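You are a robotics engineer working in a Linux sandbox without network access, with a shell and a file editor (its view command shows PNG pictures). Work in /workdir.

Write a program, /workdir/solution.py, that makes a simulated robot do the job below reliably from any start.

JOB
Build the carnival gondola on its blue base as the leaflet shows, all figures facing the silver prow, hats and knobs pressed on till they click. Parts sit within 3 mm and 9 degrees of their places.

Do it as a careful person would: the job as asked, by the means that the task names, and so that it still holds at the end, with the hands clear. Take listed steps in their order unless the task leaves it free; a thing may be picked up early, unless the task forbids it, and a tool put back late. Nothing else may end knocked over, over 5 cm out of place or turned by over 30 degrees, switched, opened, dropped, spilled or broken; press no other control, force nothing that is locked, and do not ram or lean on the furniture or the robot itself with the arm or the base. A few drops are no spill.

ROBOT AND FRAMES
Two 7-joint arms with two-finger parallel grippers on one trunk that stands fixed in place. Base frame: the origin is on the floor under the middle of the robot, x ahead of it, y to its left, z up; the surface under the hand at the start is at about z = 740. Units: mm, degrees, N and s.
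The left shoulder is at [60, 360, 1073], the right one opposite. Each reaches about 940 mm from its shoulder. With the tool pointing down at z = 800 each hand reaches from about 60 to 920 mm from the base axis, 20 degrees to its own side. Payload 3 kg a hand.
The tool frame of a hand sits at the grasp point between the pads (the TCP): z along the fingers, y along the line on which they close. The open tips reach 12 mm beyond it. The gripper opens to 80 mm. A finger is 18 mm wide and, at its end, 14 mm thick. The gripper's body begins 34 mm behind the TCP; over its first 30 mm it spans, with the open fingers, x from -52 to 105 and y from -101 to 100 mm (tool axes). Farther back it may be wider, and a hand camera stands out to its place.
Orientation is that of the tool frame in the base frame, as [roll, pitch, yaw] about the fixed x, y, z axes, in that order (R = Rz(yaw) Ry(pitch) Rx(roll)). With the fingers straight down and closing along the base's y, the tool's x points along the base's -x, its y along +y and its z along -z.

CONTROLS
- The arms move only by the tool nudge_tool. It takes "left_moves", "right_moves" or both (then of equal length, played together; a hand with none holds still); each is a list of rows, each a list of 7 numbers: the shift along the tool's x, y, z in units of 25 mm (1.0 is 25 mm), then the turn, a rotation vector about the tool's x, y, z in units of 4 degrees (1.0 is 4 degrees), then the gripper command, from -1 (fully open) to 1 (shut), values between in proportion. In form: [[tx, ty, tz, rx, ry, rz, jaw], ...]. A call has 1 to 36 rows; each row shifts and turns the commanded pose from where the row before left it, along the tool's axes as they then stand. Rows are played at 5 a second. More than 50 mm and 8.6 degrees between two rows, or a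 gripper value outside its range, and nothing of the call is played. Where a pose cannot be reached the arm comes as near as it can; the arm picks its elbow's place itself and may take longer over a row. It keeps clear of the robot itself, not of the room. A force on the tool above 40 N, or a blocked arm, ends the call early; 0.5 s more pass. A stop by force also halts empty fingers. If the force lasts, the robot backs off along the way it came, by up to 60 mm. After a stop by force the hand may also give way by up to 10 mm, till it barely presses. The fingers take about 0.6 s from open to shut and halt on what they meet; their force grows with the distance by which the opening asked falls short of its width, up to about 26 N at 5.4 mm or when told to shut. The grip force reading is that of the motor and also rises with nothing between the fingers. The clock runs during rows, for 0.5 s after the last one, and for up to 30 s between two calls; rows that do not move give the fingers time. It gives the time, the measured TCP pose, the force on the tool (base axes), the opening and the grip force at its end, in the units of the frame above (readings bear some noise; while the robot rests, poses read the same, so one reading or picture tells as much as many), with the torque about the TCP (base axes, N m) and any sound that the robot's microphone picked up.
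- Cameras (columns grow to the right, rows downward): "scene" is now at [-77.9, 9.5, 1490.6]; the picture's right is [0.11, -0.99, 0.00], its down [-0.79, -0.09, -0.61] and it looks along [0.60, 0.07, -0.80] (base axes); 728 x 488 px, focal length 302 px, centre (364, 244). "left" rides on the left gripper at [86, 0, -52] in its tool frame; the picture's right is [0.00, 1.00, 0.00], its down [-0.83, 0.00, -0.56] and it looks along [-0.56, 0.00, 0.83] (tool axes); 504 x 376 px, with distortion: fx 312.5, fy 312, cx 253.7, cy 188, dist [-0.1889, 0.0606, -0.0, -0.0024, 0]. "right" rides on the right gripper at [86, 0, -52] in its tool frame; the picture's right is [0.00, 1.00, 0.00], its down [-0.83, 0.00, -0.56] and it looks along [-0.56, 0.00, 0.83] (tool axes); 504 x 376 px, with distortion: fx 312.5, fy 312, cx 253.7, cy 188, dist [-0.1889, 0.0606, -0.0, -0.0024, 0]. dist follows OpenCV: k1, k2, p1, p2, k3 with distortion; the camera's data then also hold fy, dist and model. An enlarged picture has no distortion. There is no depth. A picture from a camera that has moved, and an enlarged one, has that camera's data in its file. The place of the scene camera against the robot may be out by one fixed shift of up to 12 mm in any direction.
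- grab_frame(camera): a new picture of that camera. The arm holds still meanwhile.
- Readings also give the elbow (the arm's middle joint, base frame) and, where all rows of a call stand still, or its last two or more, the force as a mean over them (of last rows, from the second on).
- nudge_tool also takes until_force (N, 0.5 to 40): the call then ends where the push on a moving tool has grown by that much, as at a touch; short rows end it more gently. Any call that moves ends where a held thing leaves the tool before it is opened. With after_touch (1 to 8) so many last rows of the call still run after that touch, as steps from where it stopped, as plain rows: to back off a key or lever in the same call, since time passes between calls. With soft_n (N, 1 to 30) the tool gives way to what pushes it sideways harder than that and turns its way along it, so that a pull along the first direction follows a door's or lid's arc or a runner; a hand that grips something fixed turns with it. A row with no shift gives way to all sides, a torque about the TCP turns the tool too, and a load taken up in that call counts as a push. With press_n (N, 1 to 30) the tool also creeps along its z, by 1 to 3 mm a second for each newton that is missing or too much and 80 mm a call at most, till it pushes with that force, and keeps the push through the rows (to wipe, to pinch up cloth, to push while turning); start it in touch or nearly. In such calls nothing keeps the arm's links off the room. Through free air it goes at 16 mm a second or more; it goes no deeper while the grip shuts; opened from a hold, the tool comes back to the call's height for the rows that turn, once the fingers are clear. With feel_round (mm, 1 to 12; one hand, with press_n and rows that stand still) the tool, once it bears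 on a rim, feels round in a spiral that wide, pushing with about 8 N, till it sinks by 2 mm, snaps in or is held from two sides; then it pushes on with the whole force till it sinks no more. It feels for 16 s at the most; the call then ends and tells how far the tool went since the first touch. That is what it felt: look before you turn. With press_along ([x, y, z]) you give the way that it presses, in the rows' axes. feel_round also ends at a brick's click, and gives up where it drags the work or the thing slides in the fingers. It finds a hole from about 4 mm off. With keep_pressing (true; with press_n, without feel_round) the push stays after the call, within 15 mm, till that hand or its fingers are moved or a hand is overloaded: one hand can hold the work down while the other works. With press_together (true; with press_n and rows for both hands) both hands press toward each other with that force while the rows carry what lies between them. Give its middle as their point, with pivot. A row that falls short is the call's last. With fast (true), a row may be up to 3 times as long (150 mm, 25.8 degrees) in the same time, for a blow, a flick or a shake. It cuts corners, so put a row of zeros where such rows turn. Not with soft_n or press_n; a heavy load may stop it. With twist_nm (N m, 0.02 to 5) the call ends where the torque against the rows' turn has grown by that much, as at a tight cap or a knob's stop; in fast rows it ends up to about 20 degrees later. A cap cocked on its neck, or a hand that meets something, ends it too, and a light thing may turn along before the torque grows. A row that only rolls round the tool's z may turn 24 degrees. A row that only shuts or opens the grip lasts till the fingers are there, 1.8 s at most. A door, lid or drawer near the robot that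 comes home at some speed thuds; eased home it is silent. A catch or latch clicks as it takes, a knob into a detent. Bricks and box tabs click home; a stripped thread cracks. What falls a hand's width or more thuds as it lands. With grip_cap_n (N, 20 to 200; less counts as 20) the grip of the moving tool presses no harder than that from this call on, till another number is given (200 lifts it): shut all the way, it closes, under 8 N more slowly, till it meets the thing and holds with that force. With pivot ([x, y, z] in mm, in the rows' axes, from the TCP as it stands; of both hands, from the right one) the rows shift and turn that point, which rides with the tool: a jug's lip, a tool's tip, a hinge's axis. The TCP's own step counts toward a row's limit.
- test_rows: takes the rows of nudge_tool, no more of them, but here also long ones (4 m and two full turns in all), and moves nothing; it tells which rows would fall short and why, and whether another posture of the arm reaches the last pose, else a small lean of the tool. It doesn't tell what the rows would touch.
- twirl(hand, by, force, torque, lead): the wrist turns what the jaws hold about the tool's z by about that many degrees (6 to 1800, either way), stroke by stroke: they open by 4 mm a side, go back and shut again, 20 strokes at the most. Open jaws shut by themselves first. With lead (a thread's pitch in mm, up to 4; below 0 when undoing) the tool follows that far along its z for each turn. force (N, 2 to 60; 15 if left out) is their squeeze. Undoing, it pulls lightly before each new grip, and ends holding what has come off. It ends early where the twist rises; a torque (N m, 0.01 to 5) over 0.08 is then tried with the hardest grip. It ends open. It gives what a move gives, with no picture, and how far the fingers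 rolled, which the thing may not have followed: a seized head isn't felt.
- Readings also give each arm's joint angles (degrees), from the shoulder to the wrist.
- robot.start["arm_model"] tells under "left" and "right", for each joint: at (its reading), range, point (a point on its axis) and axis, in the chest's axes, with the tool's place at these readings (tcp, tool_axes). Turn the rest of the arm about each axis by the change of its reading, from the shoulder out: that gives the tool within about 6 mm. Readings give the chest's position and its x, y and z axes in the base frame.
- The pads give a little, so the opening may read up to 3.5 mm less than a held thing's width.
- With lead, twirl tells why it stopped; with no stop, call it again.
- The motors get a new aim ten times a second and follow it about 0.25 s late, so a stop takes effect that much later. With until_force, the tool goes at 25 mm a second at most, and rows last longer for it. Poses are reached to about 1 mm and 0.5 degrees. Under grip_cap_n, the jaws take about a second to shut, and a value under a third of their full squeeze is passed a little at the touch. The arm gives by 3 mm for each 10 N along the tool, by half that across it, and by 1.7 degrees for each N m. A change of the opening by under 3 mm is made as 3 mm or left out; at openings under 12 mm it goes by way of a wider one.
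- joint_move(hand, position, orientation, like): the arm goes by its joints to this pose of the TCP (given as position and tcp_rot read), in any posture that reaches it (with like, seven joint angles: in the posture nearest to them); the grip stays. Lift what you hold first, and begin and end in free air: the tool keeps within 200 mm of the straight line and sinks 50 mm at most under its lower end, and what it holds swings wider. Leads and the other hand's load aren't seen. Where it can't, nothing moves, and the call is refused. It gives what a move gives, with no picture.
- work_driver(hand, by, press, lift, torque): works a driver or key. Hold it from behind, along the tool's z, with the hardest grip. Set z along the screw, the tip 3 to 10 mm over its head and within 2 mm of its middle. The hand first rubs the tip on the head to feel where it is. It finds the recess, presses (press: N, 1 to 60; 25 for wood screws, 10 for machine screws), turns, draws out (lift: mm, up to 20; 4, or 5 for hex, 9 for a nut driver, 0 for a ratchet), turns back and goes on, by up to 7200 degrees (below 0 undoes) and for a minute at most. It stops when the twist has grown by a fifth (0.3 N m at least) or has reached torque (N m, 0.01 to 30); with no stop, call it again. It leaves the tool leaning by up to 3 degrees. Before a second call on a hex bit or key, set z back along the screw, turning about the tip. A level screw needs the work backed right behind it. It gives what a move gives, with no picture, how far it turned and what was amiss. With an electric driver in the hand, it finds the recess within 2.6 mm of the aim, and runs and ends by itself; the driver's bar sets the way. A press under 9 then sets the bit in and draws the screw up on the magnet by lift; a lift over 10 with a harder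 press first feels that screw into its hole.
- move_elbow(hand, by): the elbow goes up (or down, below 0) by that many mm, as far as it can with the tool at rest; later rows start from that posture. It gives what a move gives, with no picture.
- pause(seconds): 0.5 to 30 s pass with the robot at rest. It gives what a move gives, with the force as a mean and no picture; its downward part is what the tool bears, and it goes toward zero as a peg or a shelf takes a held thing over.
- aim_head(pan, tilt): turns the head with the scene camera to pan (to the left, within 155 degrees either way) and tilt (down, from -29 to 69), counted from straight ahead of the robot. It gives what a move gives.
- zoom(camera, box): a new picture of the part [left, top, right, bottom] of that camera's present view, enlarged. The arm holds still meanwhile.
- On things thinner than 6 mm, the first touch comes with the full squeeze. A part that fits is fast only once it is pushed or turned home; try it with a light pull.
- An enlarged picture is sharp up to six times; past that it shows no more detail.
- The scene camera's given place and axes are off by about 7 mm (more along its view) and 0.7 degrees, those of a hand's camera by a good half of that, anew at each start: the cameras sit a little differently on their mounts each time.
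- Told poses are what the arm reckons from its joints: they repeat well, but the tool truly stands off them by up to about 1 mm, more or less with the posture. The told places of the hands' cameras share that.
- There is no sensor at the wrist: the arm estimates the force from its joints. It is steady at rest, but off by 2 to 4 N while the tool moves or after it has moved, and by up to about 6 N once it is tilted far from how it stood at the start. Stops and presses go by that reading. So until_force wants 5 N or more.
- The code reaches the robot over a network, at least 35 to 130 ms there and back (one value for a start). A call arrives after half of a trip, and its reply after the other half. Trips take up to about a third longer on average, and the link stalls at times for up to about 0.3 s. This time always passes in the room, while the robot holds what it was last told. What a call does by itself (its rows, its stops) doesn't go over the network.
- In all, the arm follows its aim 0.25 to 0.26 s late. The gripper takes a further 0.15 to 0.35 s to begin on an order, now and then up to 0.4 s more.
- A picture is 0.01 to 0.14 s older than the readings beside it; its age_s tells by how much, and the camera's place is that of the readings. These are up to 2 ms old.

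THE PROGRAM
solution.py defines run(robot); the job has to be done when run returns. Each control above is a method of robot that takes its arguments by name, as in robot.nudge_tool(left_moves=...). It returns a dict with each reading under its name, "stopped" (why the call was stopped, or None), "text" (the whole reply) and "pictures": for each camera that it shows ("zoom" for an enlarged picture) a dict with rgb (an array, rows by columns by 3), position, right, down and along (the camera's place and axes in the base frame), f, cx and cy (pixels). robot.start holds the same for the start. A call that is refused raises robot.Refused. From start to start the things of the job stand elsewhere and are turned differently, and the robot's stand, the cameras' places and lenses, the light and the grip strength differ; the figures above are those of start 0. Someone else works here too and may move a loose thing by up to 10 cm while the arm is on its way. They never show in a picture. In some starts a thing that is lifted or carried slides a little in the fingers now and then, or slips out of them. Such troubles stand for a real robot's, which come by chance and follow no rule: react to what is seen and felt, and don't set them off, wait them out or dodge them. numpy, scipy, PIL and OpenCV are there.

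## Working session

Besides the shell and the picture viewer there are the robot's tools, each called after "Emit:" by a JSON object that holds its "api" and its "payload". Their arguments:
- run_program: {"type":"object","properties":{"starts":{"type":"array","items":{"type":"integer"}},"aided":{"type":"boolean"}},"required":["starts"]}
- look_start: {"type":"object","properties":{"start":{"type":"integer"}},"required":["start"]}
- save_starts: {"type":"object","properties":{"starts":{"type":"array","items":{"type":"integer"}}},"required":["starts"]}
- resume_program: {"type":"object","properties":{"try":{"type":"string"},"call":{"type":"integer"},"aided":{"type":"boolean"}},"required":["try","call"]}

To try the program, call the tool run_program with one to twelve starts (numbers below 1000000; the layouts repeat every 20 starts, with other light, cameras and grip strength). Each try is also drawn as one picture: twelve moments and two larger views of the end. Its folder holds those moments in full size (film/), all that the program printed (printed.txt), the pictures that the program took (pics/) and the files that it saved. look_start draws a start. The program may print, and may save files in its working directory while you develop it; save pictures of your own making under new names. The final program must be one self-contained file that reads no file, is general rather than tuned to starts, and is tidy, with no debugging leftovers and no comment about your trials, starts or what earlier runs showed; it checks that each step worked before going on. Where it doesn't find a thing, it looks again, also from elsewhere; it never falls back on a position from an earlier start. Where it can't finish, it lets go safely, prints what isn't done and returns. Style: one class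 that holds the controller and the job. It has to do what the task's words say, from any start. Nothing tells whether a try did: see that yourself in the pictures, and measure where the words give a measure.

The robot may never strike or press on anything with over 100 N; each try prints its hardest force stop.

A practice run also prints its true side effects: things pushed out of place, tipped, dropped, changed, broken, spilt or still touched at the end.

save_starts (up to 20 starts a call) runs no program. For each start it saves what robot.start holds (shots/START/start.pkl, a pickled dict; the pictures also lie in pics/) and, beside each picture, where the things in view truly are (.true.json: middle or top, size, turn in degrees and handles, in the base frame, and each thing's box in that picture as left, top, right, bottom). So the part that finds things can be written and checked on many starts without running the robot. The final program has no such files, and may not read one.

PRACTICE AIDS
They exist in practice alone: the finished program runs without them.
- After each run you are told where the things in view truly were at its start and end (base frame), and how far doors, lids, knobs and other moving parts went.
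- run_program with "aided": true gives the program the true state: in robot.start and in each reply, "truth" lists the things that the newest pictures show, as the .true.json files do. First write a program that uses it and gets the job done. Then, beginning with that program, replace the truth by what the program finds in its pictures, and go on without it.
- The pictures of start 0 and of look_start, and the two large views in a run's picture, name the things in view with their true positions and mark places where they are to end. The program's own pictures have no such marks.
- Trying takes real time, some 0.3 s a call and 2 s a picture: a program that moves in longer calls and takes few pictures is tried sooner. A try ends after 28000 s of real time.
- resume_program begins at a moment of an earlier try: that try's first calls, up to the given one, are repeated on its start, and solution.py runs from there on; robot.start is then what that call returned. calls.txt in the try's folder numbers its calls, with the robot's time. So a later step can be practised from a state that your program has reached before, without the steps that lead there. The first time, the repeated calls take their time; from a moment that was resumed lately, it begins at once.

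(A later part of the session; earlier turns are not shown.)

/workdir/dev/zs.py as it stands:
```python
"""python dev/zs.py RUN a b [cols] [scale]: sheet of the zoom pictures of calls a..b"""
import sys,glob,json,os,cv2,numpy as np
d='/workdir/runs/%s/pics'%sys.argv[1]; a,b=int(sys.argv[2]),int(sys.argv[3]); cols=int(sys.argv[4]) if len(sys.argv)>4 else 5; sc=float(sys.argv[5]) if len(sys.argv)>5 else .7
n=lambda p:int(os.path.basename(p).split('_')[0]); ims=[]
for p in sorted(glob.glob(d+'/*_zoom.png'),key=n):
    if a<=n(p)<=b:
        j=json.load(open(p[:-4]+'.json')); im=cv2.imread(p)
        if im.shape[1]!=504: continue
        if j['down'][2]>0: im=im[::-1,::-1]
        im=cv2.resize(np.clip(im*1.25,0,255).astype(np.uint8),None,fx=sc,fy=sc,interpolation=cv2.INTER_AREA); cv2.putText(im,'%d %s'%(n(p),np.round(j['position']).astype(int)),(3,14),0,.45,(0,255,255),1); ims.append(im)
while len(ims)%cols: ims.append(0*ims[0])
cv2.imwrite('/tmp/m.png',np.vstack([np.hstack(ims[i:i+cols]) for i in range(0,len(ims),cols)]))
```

View /tmp/m1.png

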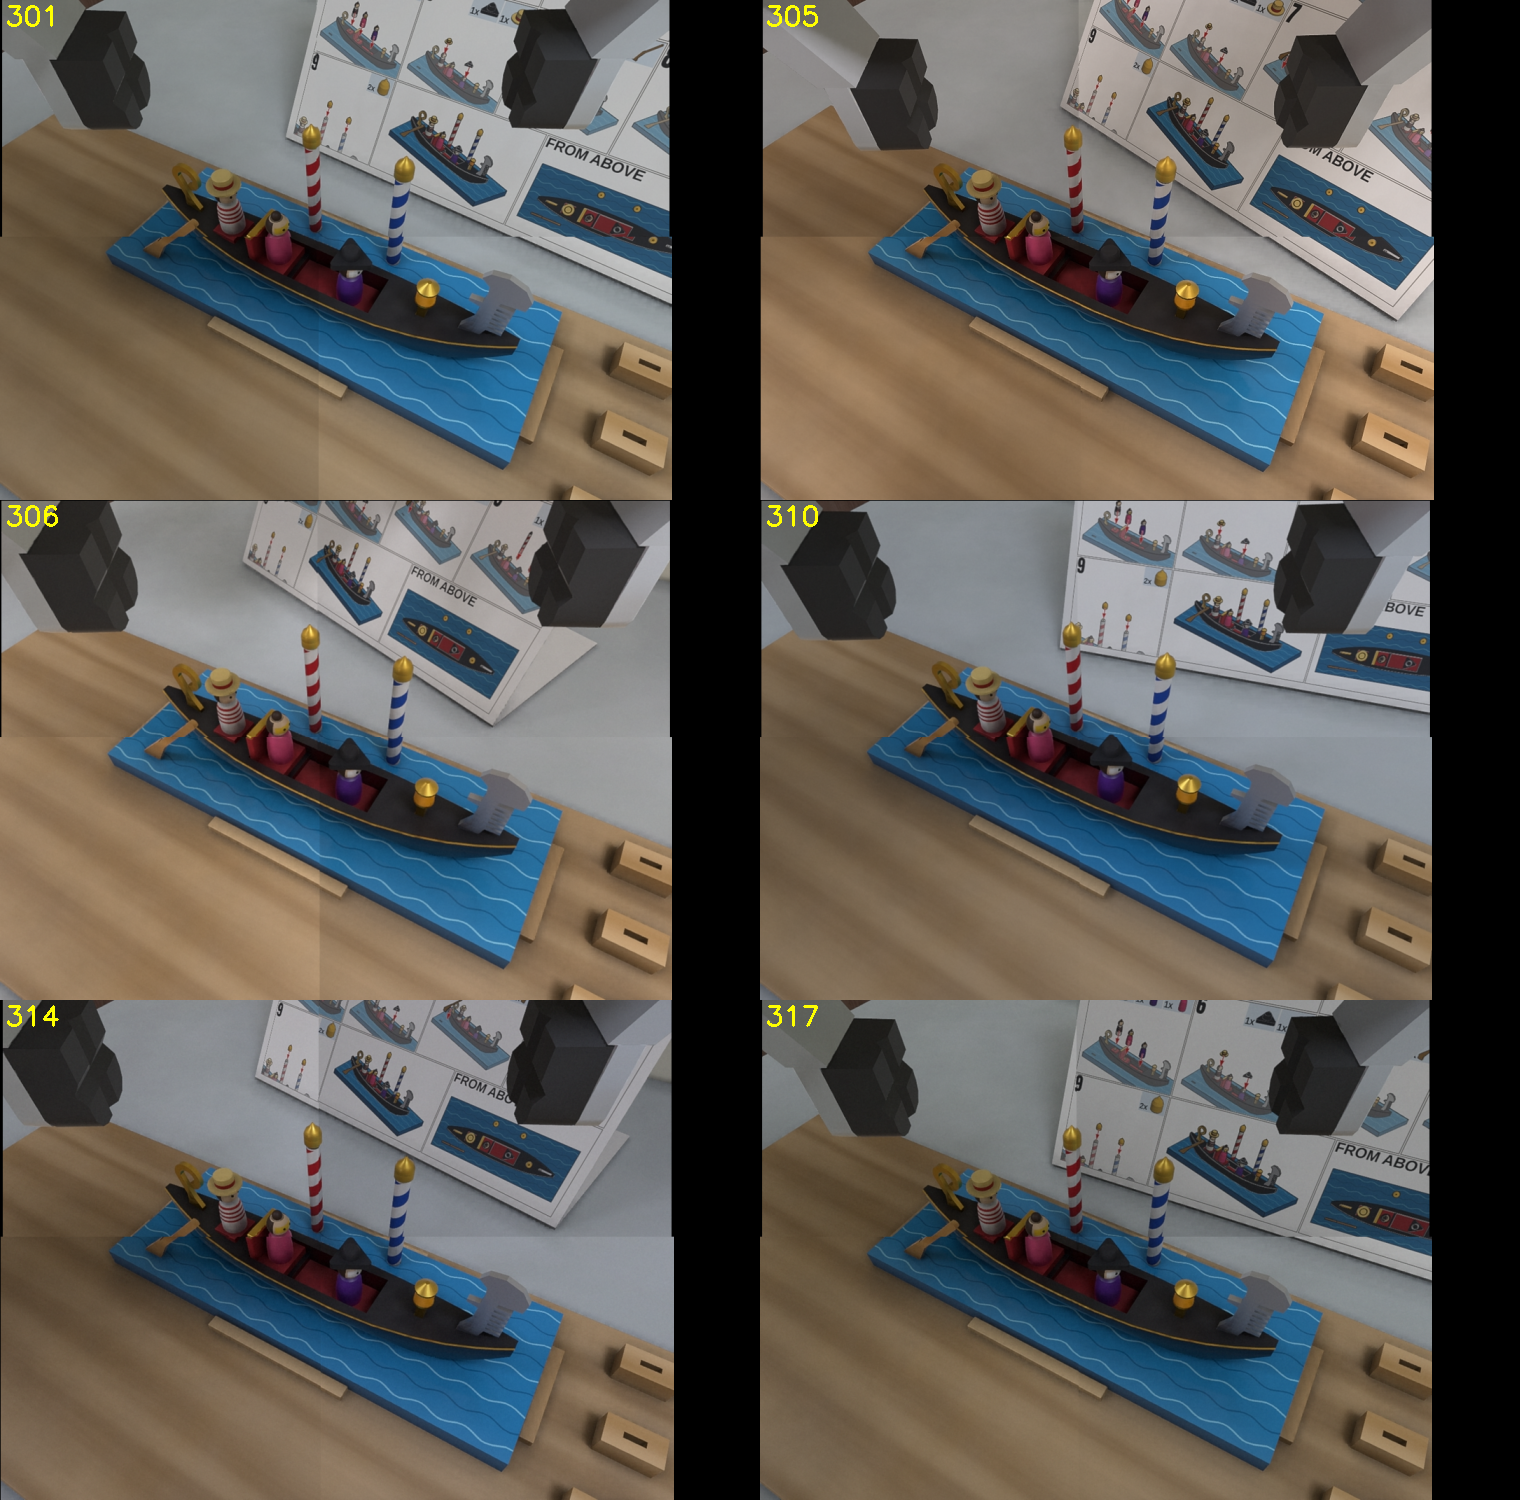

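View /tmp/m2.png

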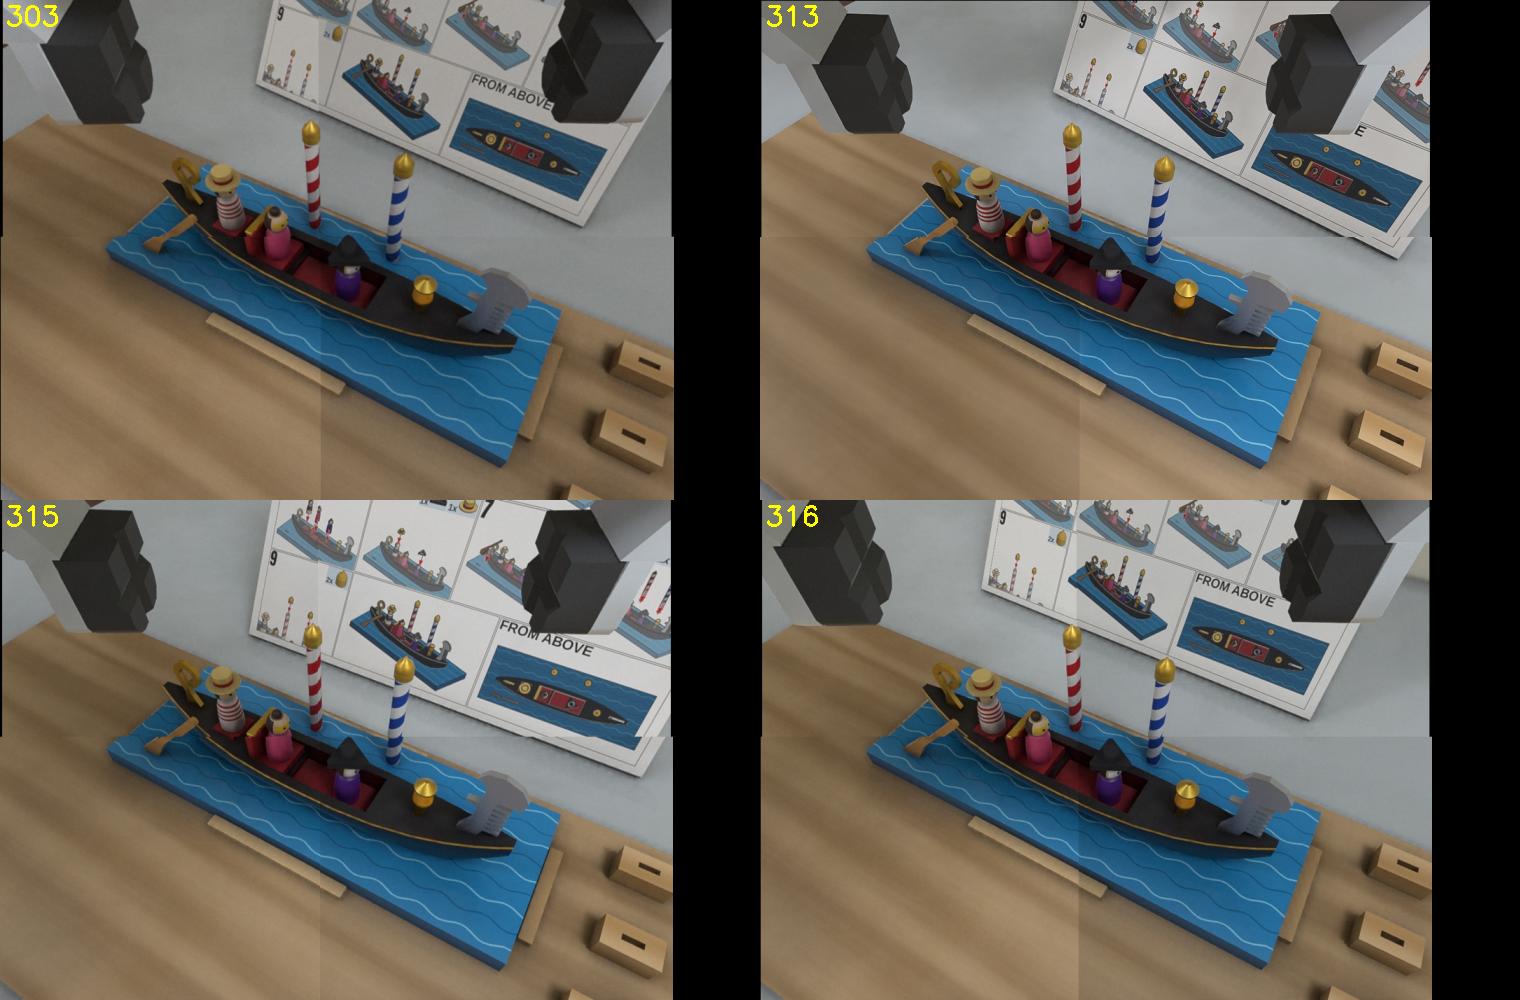

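```bash
cd /workdir; python - <<'E'
import glob,os,json,cv2,numpy as np
d='runs/038_start314'
n=lambda p:int(os.path.basename(p).split('_')[0])
ps=sorted(glob.glob(d+'/pics/*_zoom.png'),key=n)
print([n(p) for p in ps if 520<n(p)<760])
E
python dev/zs.py 038_start314 560 700 8 0.42
```

```text
[530, 547, 548, 551, 552, 557, 558, 570, 588, 589, 590, 591, 595, 596, 597, 598, 603, 604, 605, 606, 609, 610, 611, 612, 617, 618, 619, 620, 623, 624, 625, 626, 631, 632, 633, 634, 638, 639, 640, 641, 646, 647, 648, 649, 652, 653, 654, 655, 660, 661, 662, 663, 666, 667, 668, 669, 684, 687, 690, 693, 699, 713, 714, 715, 716, 719, 720, 721, 722, 727, 728, 729, 730, 736, 739, 745, 757, 758, 759]
```

View /tmp/m.png

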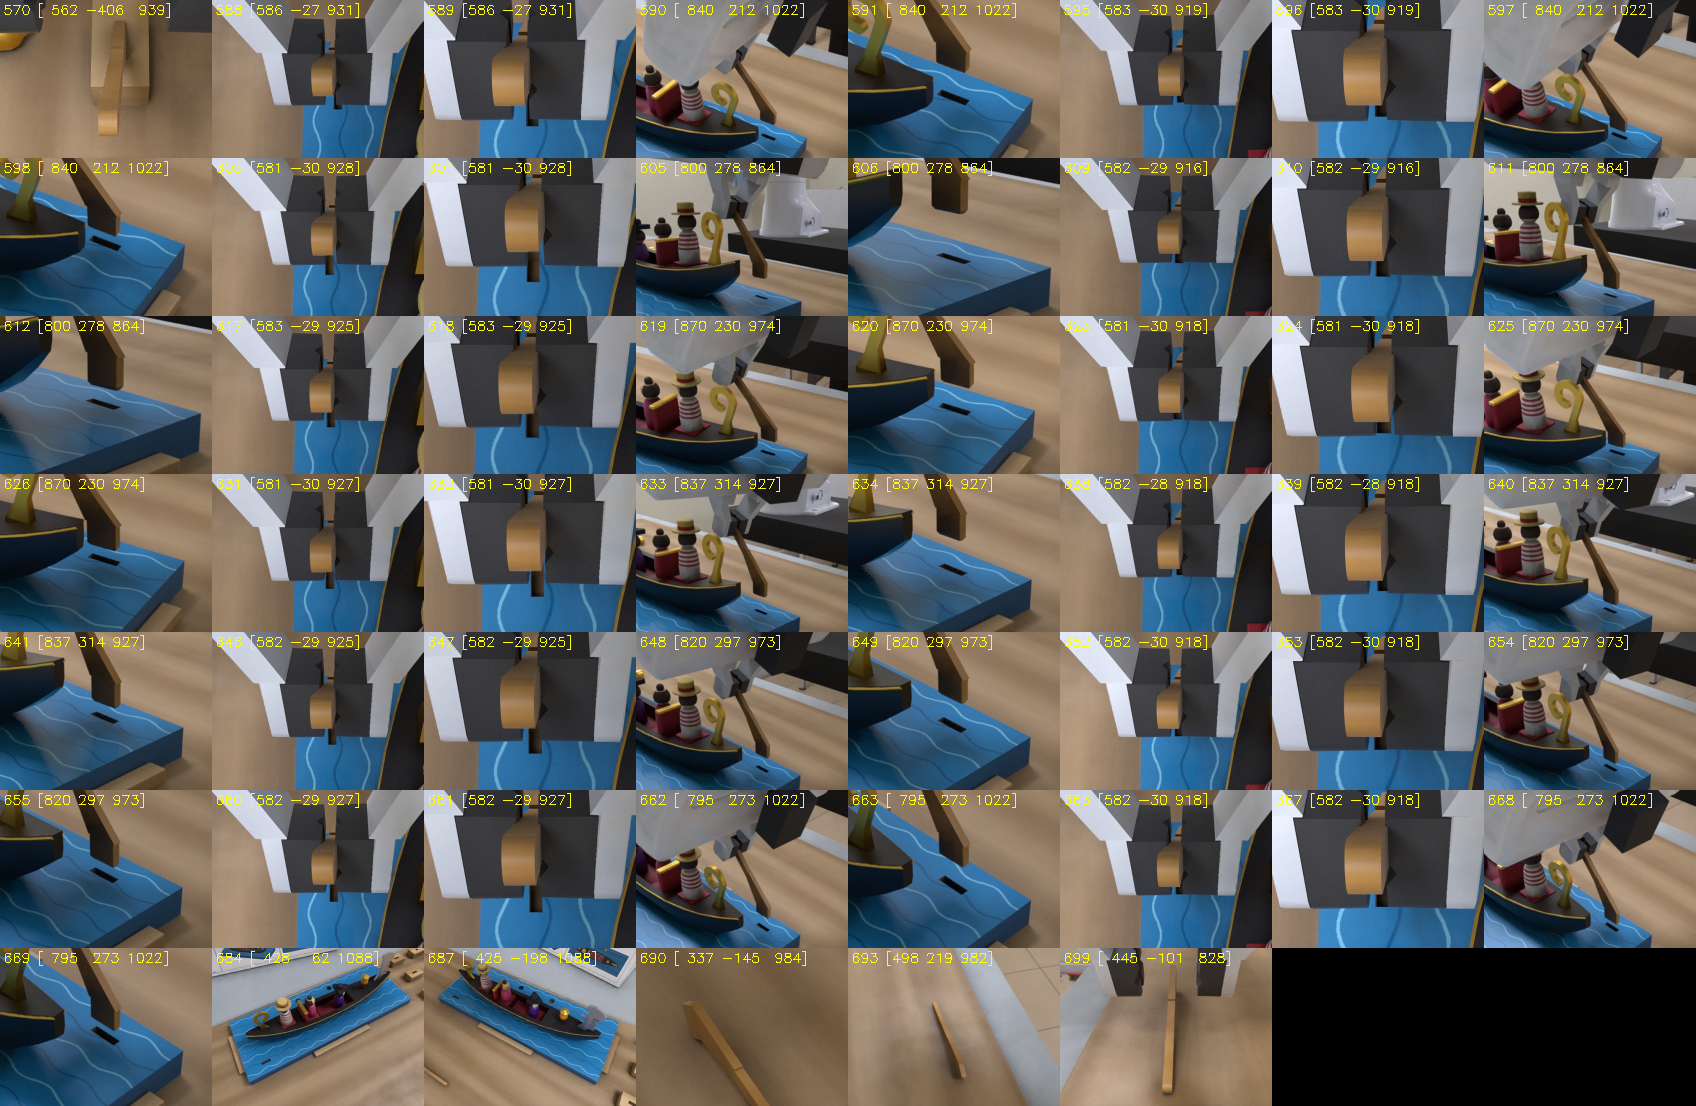

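```bash
cd /workdir && cmp solution.py dev/final_038.py && echo "same as tested build" && python -c "import ast;t=ast.parse(open('solution.py').read());print([ (type(n).__name__, n.name) for n in t.body if isinstance(n,(ast.ClassDef,ast.FunctionDef))])" && wc -l solution.py && grep -nE "open\(|pickle|truth|imwrite|\.save\(|np\.load|TODO|debug" solution.py | head
```

```text
same as tested build
[('FunctionDef', 'unit'), ('FunctionDef', 'frame'), ('FunctionDef', 'shift'), ('FunctionDef', 'spin'), ('FunctionDef', 'turn'), ('FunctionDef', 'inv'), ('FunctionDef', 'apply'), ('FunctionDef', 'turn_between'), ('FunctionDef', 'angle'), ('FunctionDef', 'gap'), ('FunctionDef', 'line'), ('FunctionDef', 'twisted'), ('FunctionDef', 'cross2'), ('FunctionDef', 'cap'), ('FunctionDef', 'loft'), ('FunctionDef', 'circle'), ('FunctionDef', 'oblong'), ('FunctionDef', 'lathe'), ('FunctionDef', 'post'), ('FunctionDef', 'block'), ('FunctionDef', 'placed'), ('FunctionDef', 'plate'), ('FunctionDef', 'opening'), ('FunctionDef', 'socket'), ('FunctionDef', 'mesh'), ('FunctionDef', 'ball'), ('FunctionDef', 'square_peg'), ('FunctionDef', 'round_peg'), ('FunctionDef', 'tabbed'), ('FunctionDef', 'base_shell'), ('FunctionDef', 'board_shell'), ('FunctionDef', 'hull_shell'), ('FunctionDef', 'comb_shell'), ('FunctionDef', 'curl_shell'), ('FunctionDef', 'oar_shell'), ('FunctionDef', 'seat_shell'), ('FunctionDef', 'lantern_shell'), ('FunctionDef', 'figure_shell'), ('FunctionDef', 'straw_hat_shell'), ('FunctionDef', 'black_hat_shell'), ('FunctionDef', 'pole_shell'), ('FunctionDef', 'knob_shell'), ('FunctionDef', 'finger_shell'), ('FunctionDef', 'palm_shell'), ('FunctionDef', 'surroundings_shell'), ('FunctionDef', 'leaflet_shell'), ('FunctionDef', 'grip'), ('FunctionDef', 'kit'), ('FunctionDef', 'make_view'), ('FunctionDef',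 'unpacked'), ('FunctionDef', 'tones_and_grain'), ('FunctionDef', 'told_camera'), ('FunctionDef', 'body_at'), ('FunctionDef', 'middle_of'), ('FunctionDef', 'around'), ('FunctionDef', 'project'), ('FunctionDef', 'in_picture'), ('FunctionDef', 'on_level'), ('FunctionDef', 'hidden'), ('FunctionDef', 'scene_with'), ('FunctionDef', 'outline'), ('FunctionDef', 'nearest_edges'), ('FunctionDef', 'scale_at'), ('FunctionDef', 'edge_equations'), ('FunctionDef', 'leeway'), ('FunctionDef', 'fit'), ('FunctionDef', 'paint_map'), ('FunctionDef', 'paint_share'), ('FunctionDef', 'paints_of'), ('FunctionDef', 'paint_spots'), ('FunctionDef', 'shrunk'), ('FunctionDef', 'edge_maps'), ('FunctionDef', 'best'), ('FunctionDef', 'grid'), ('FunctionDef', 'density_for'), ('FunctionDef', 'seek'), ('FunctionDef', 'edge_match'), ('FunctionDef', 'colours_seen'), ('FunctionDef', 'paint_match'), ('FunctionDef', 'bareness'), ('FunctionDef', 'likeness'), ('FunctionDef', 'broadside'), ('FunctionDef', 'distinct'), ('FunctionDef', 'resting_sides'), ('FunctionDef', 'resting_poses'), ('FunctionDef', 'spins'), ('FunctionDef', 'offset_from'), ('FunctionDef', 'differing'), ('FunctionDef', 'fitted'), ('FunctionDef', 'telling'), ('FunctionDef', 'seek_any_way'), ('FunctionDef', 'above_ground'), ('FunctionDef', 'landed'), ('FunctionDef', 'spun'), ('FunctionDef', 'end_over_end'), ('FunctionDef', 'encloses'), ('FunctionDef', 'recognise'), ('FunctionDef', 'silhouette'), ('FunctionDef', 'sightings'), ('FunctionDef', 'grounded'), ('FunctionDef', 'resting_at'), ('FunctionDef', 'blue_slab'), ('FunctionDef', 'make_arm'), ('FunctionDef', 'times'), ('FunctionDef', 'forward'), ('FunctionDef', 'strain'), ('FunctionDef', 'postures'), ('FunctionDef', 'headroom'), ('FunctionDef', 'crossing'), ('FunctionDef', 'arm_balls'), ('FunctionDef',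 'arm_gaps'), ('FunctionDef', 'behind_arm'), ('FunctionDef', 'relief_patch'), ('FunctionDef', 'relief'), ('FunctionDef', 'height_at'), ('FunctionDef', 'sunk'), ('FunctionDef', 'arm_sunk'), ('FunctionDef', 'probes'), ('FunctionDef', 'finger_poses'), ('FunctionDef', 'finger_probes'), ('FunctionDef', 'fingers_apart'), ('FunctionDef', 'hands_gap'), ('ClassDef', 'GondolaBuilder'), ('FunctionDef', 'is_seated'), ('FunctionDef', 'alike'), ('FunctionDef', 'repeats'), ('FunctionDef', 'handy'), ('FunctionDef', 'slant'), ('FunctionDef', 'fitting_holds'), ('FunctionDef', 'hauling_holds'), ('FunctionDef', 'pinches'), ('FunctionDef', 'on_tips'), ('FunctionDef', 'nearest_spin'), ('FunctionDef', 'run')]
2230 solution.py
```

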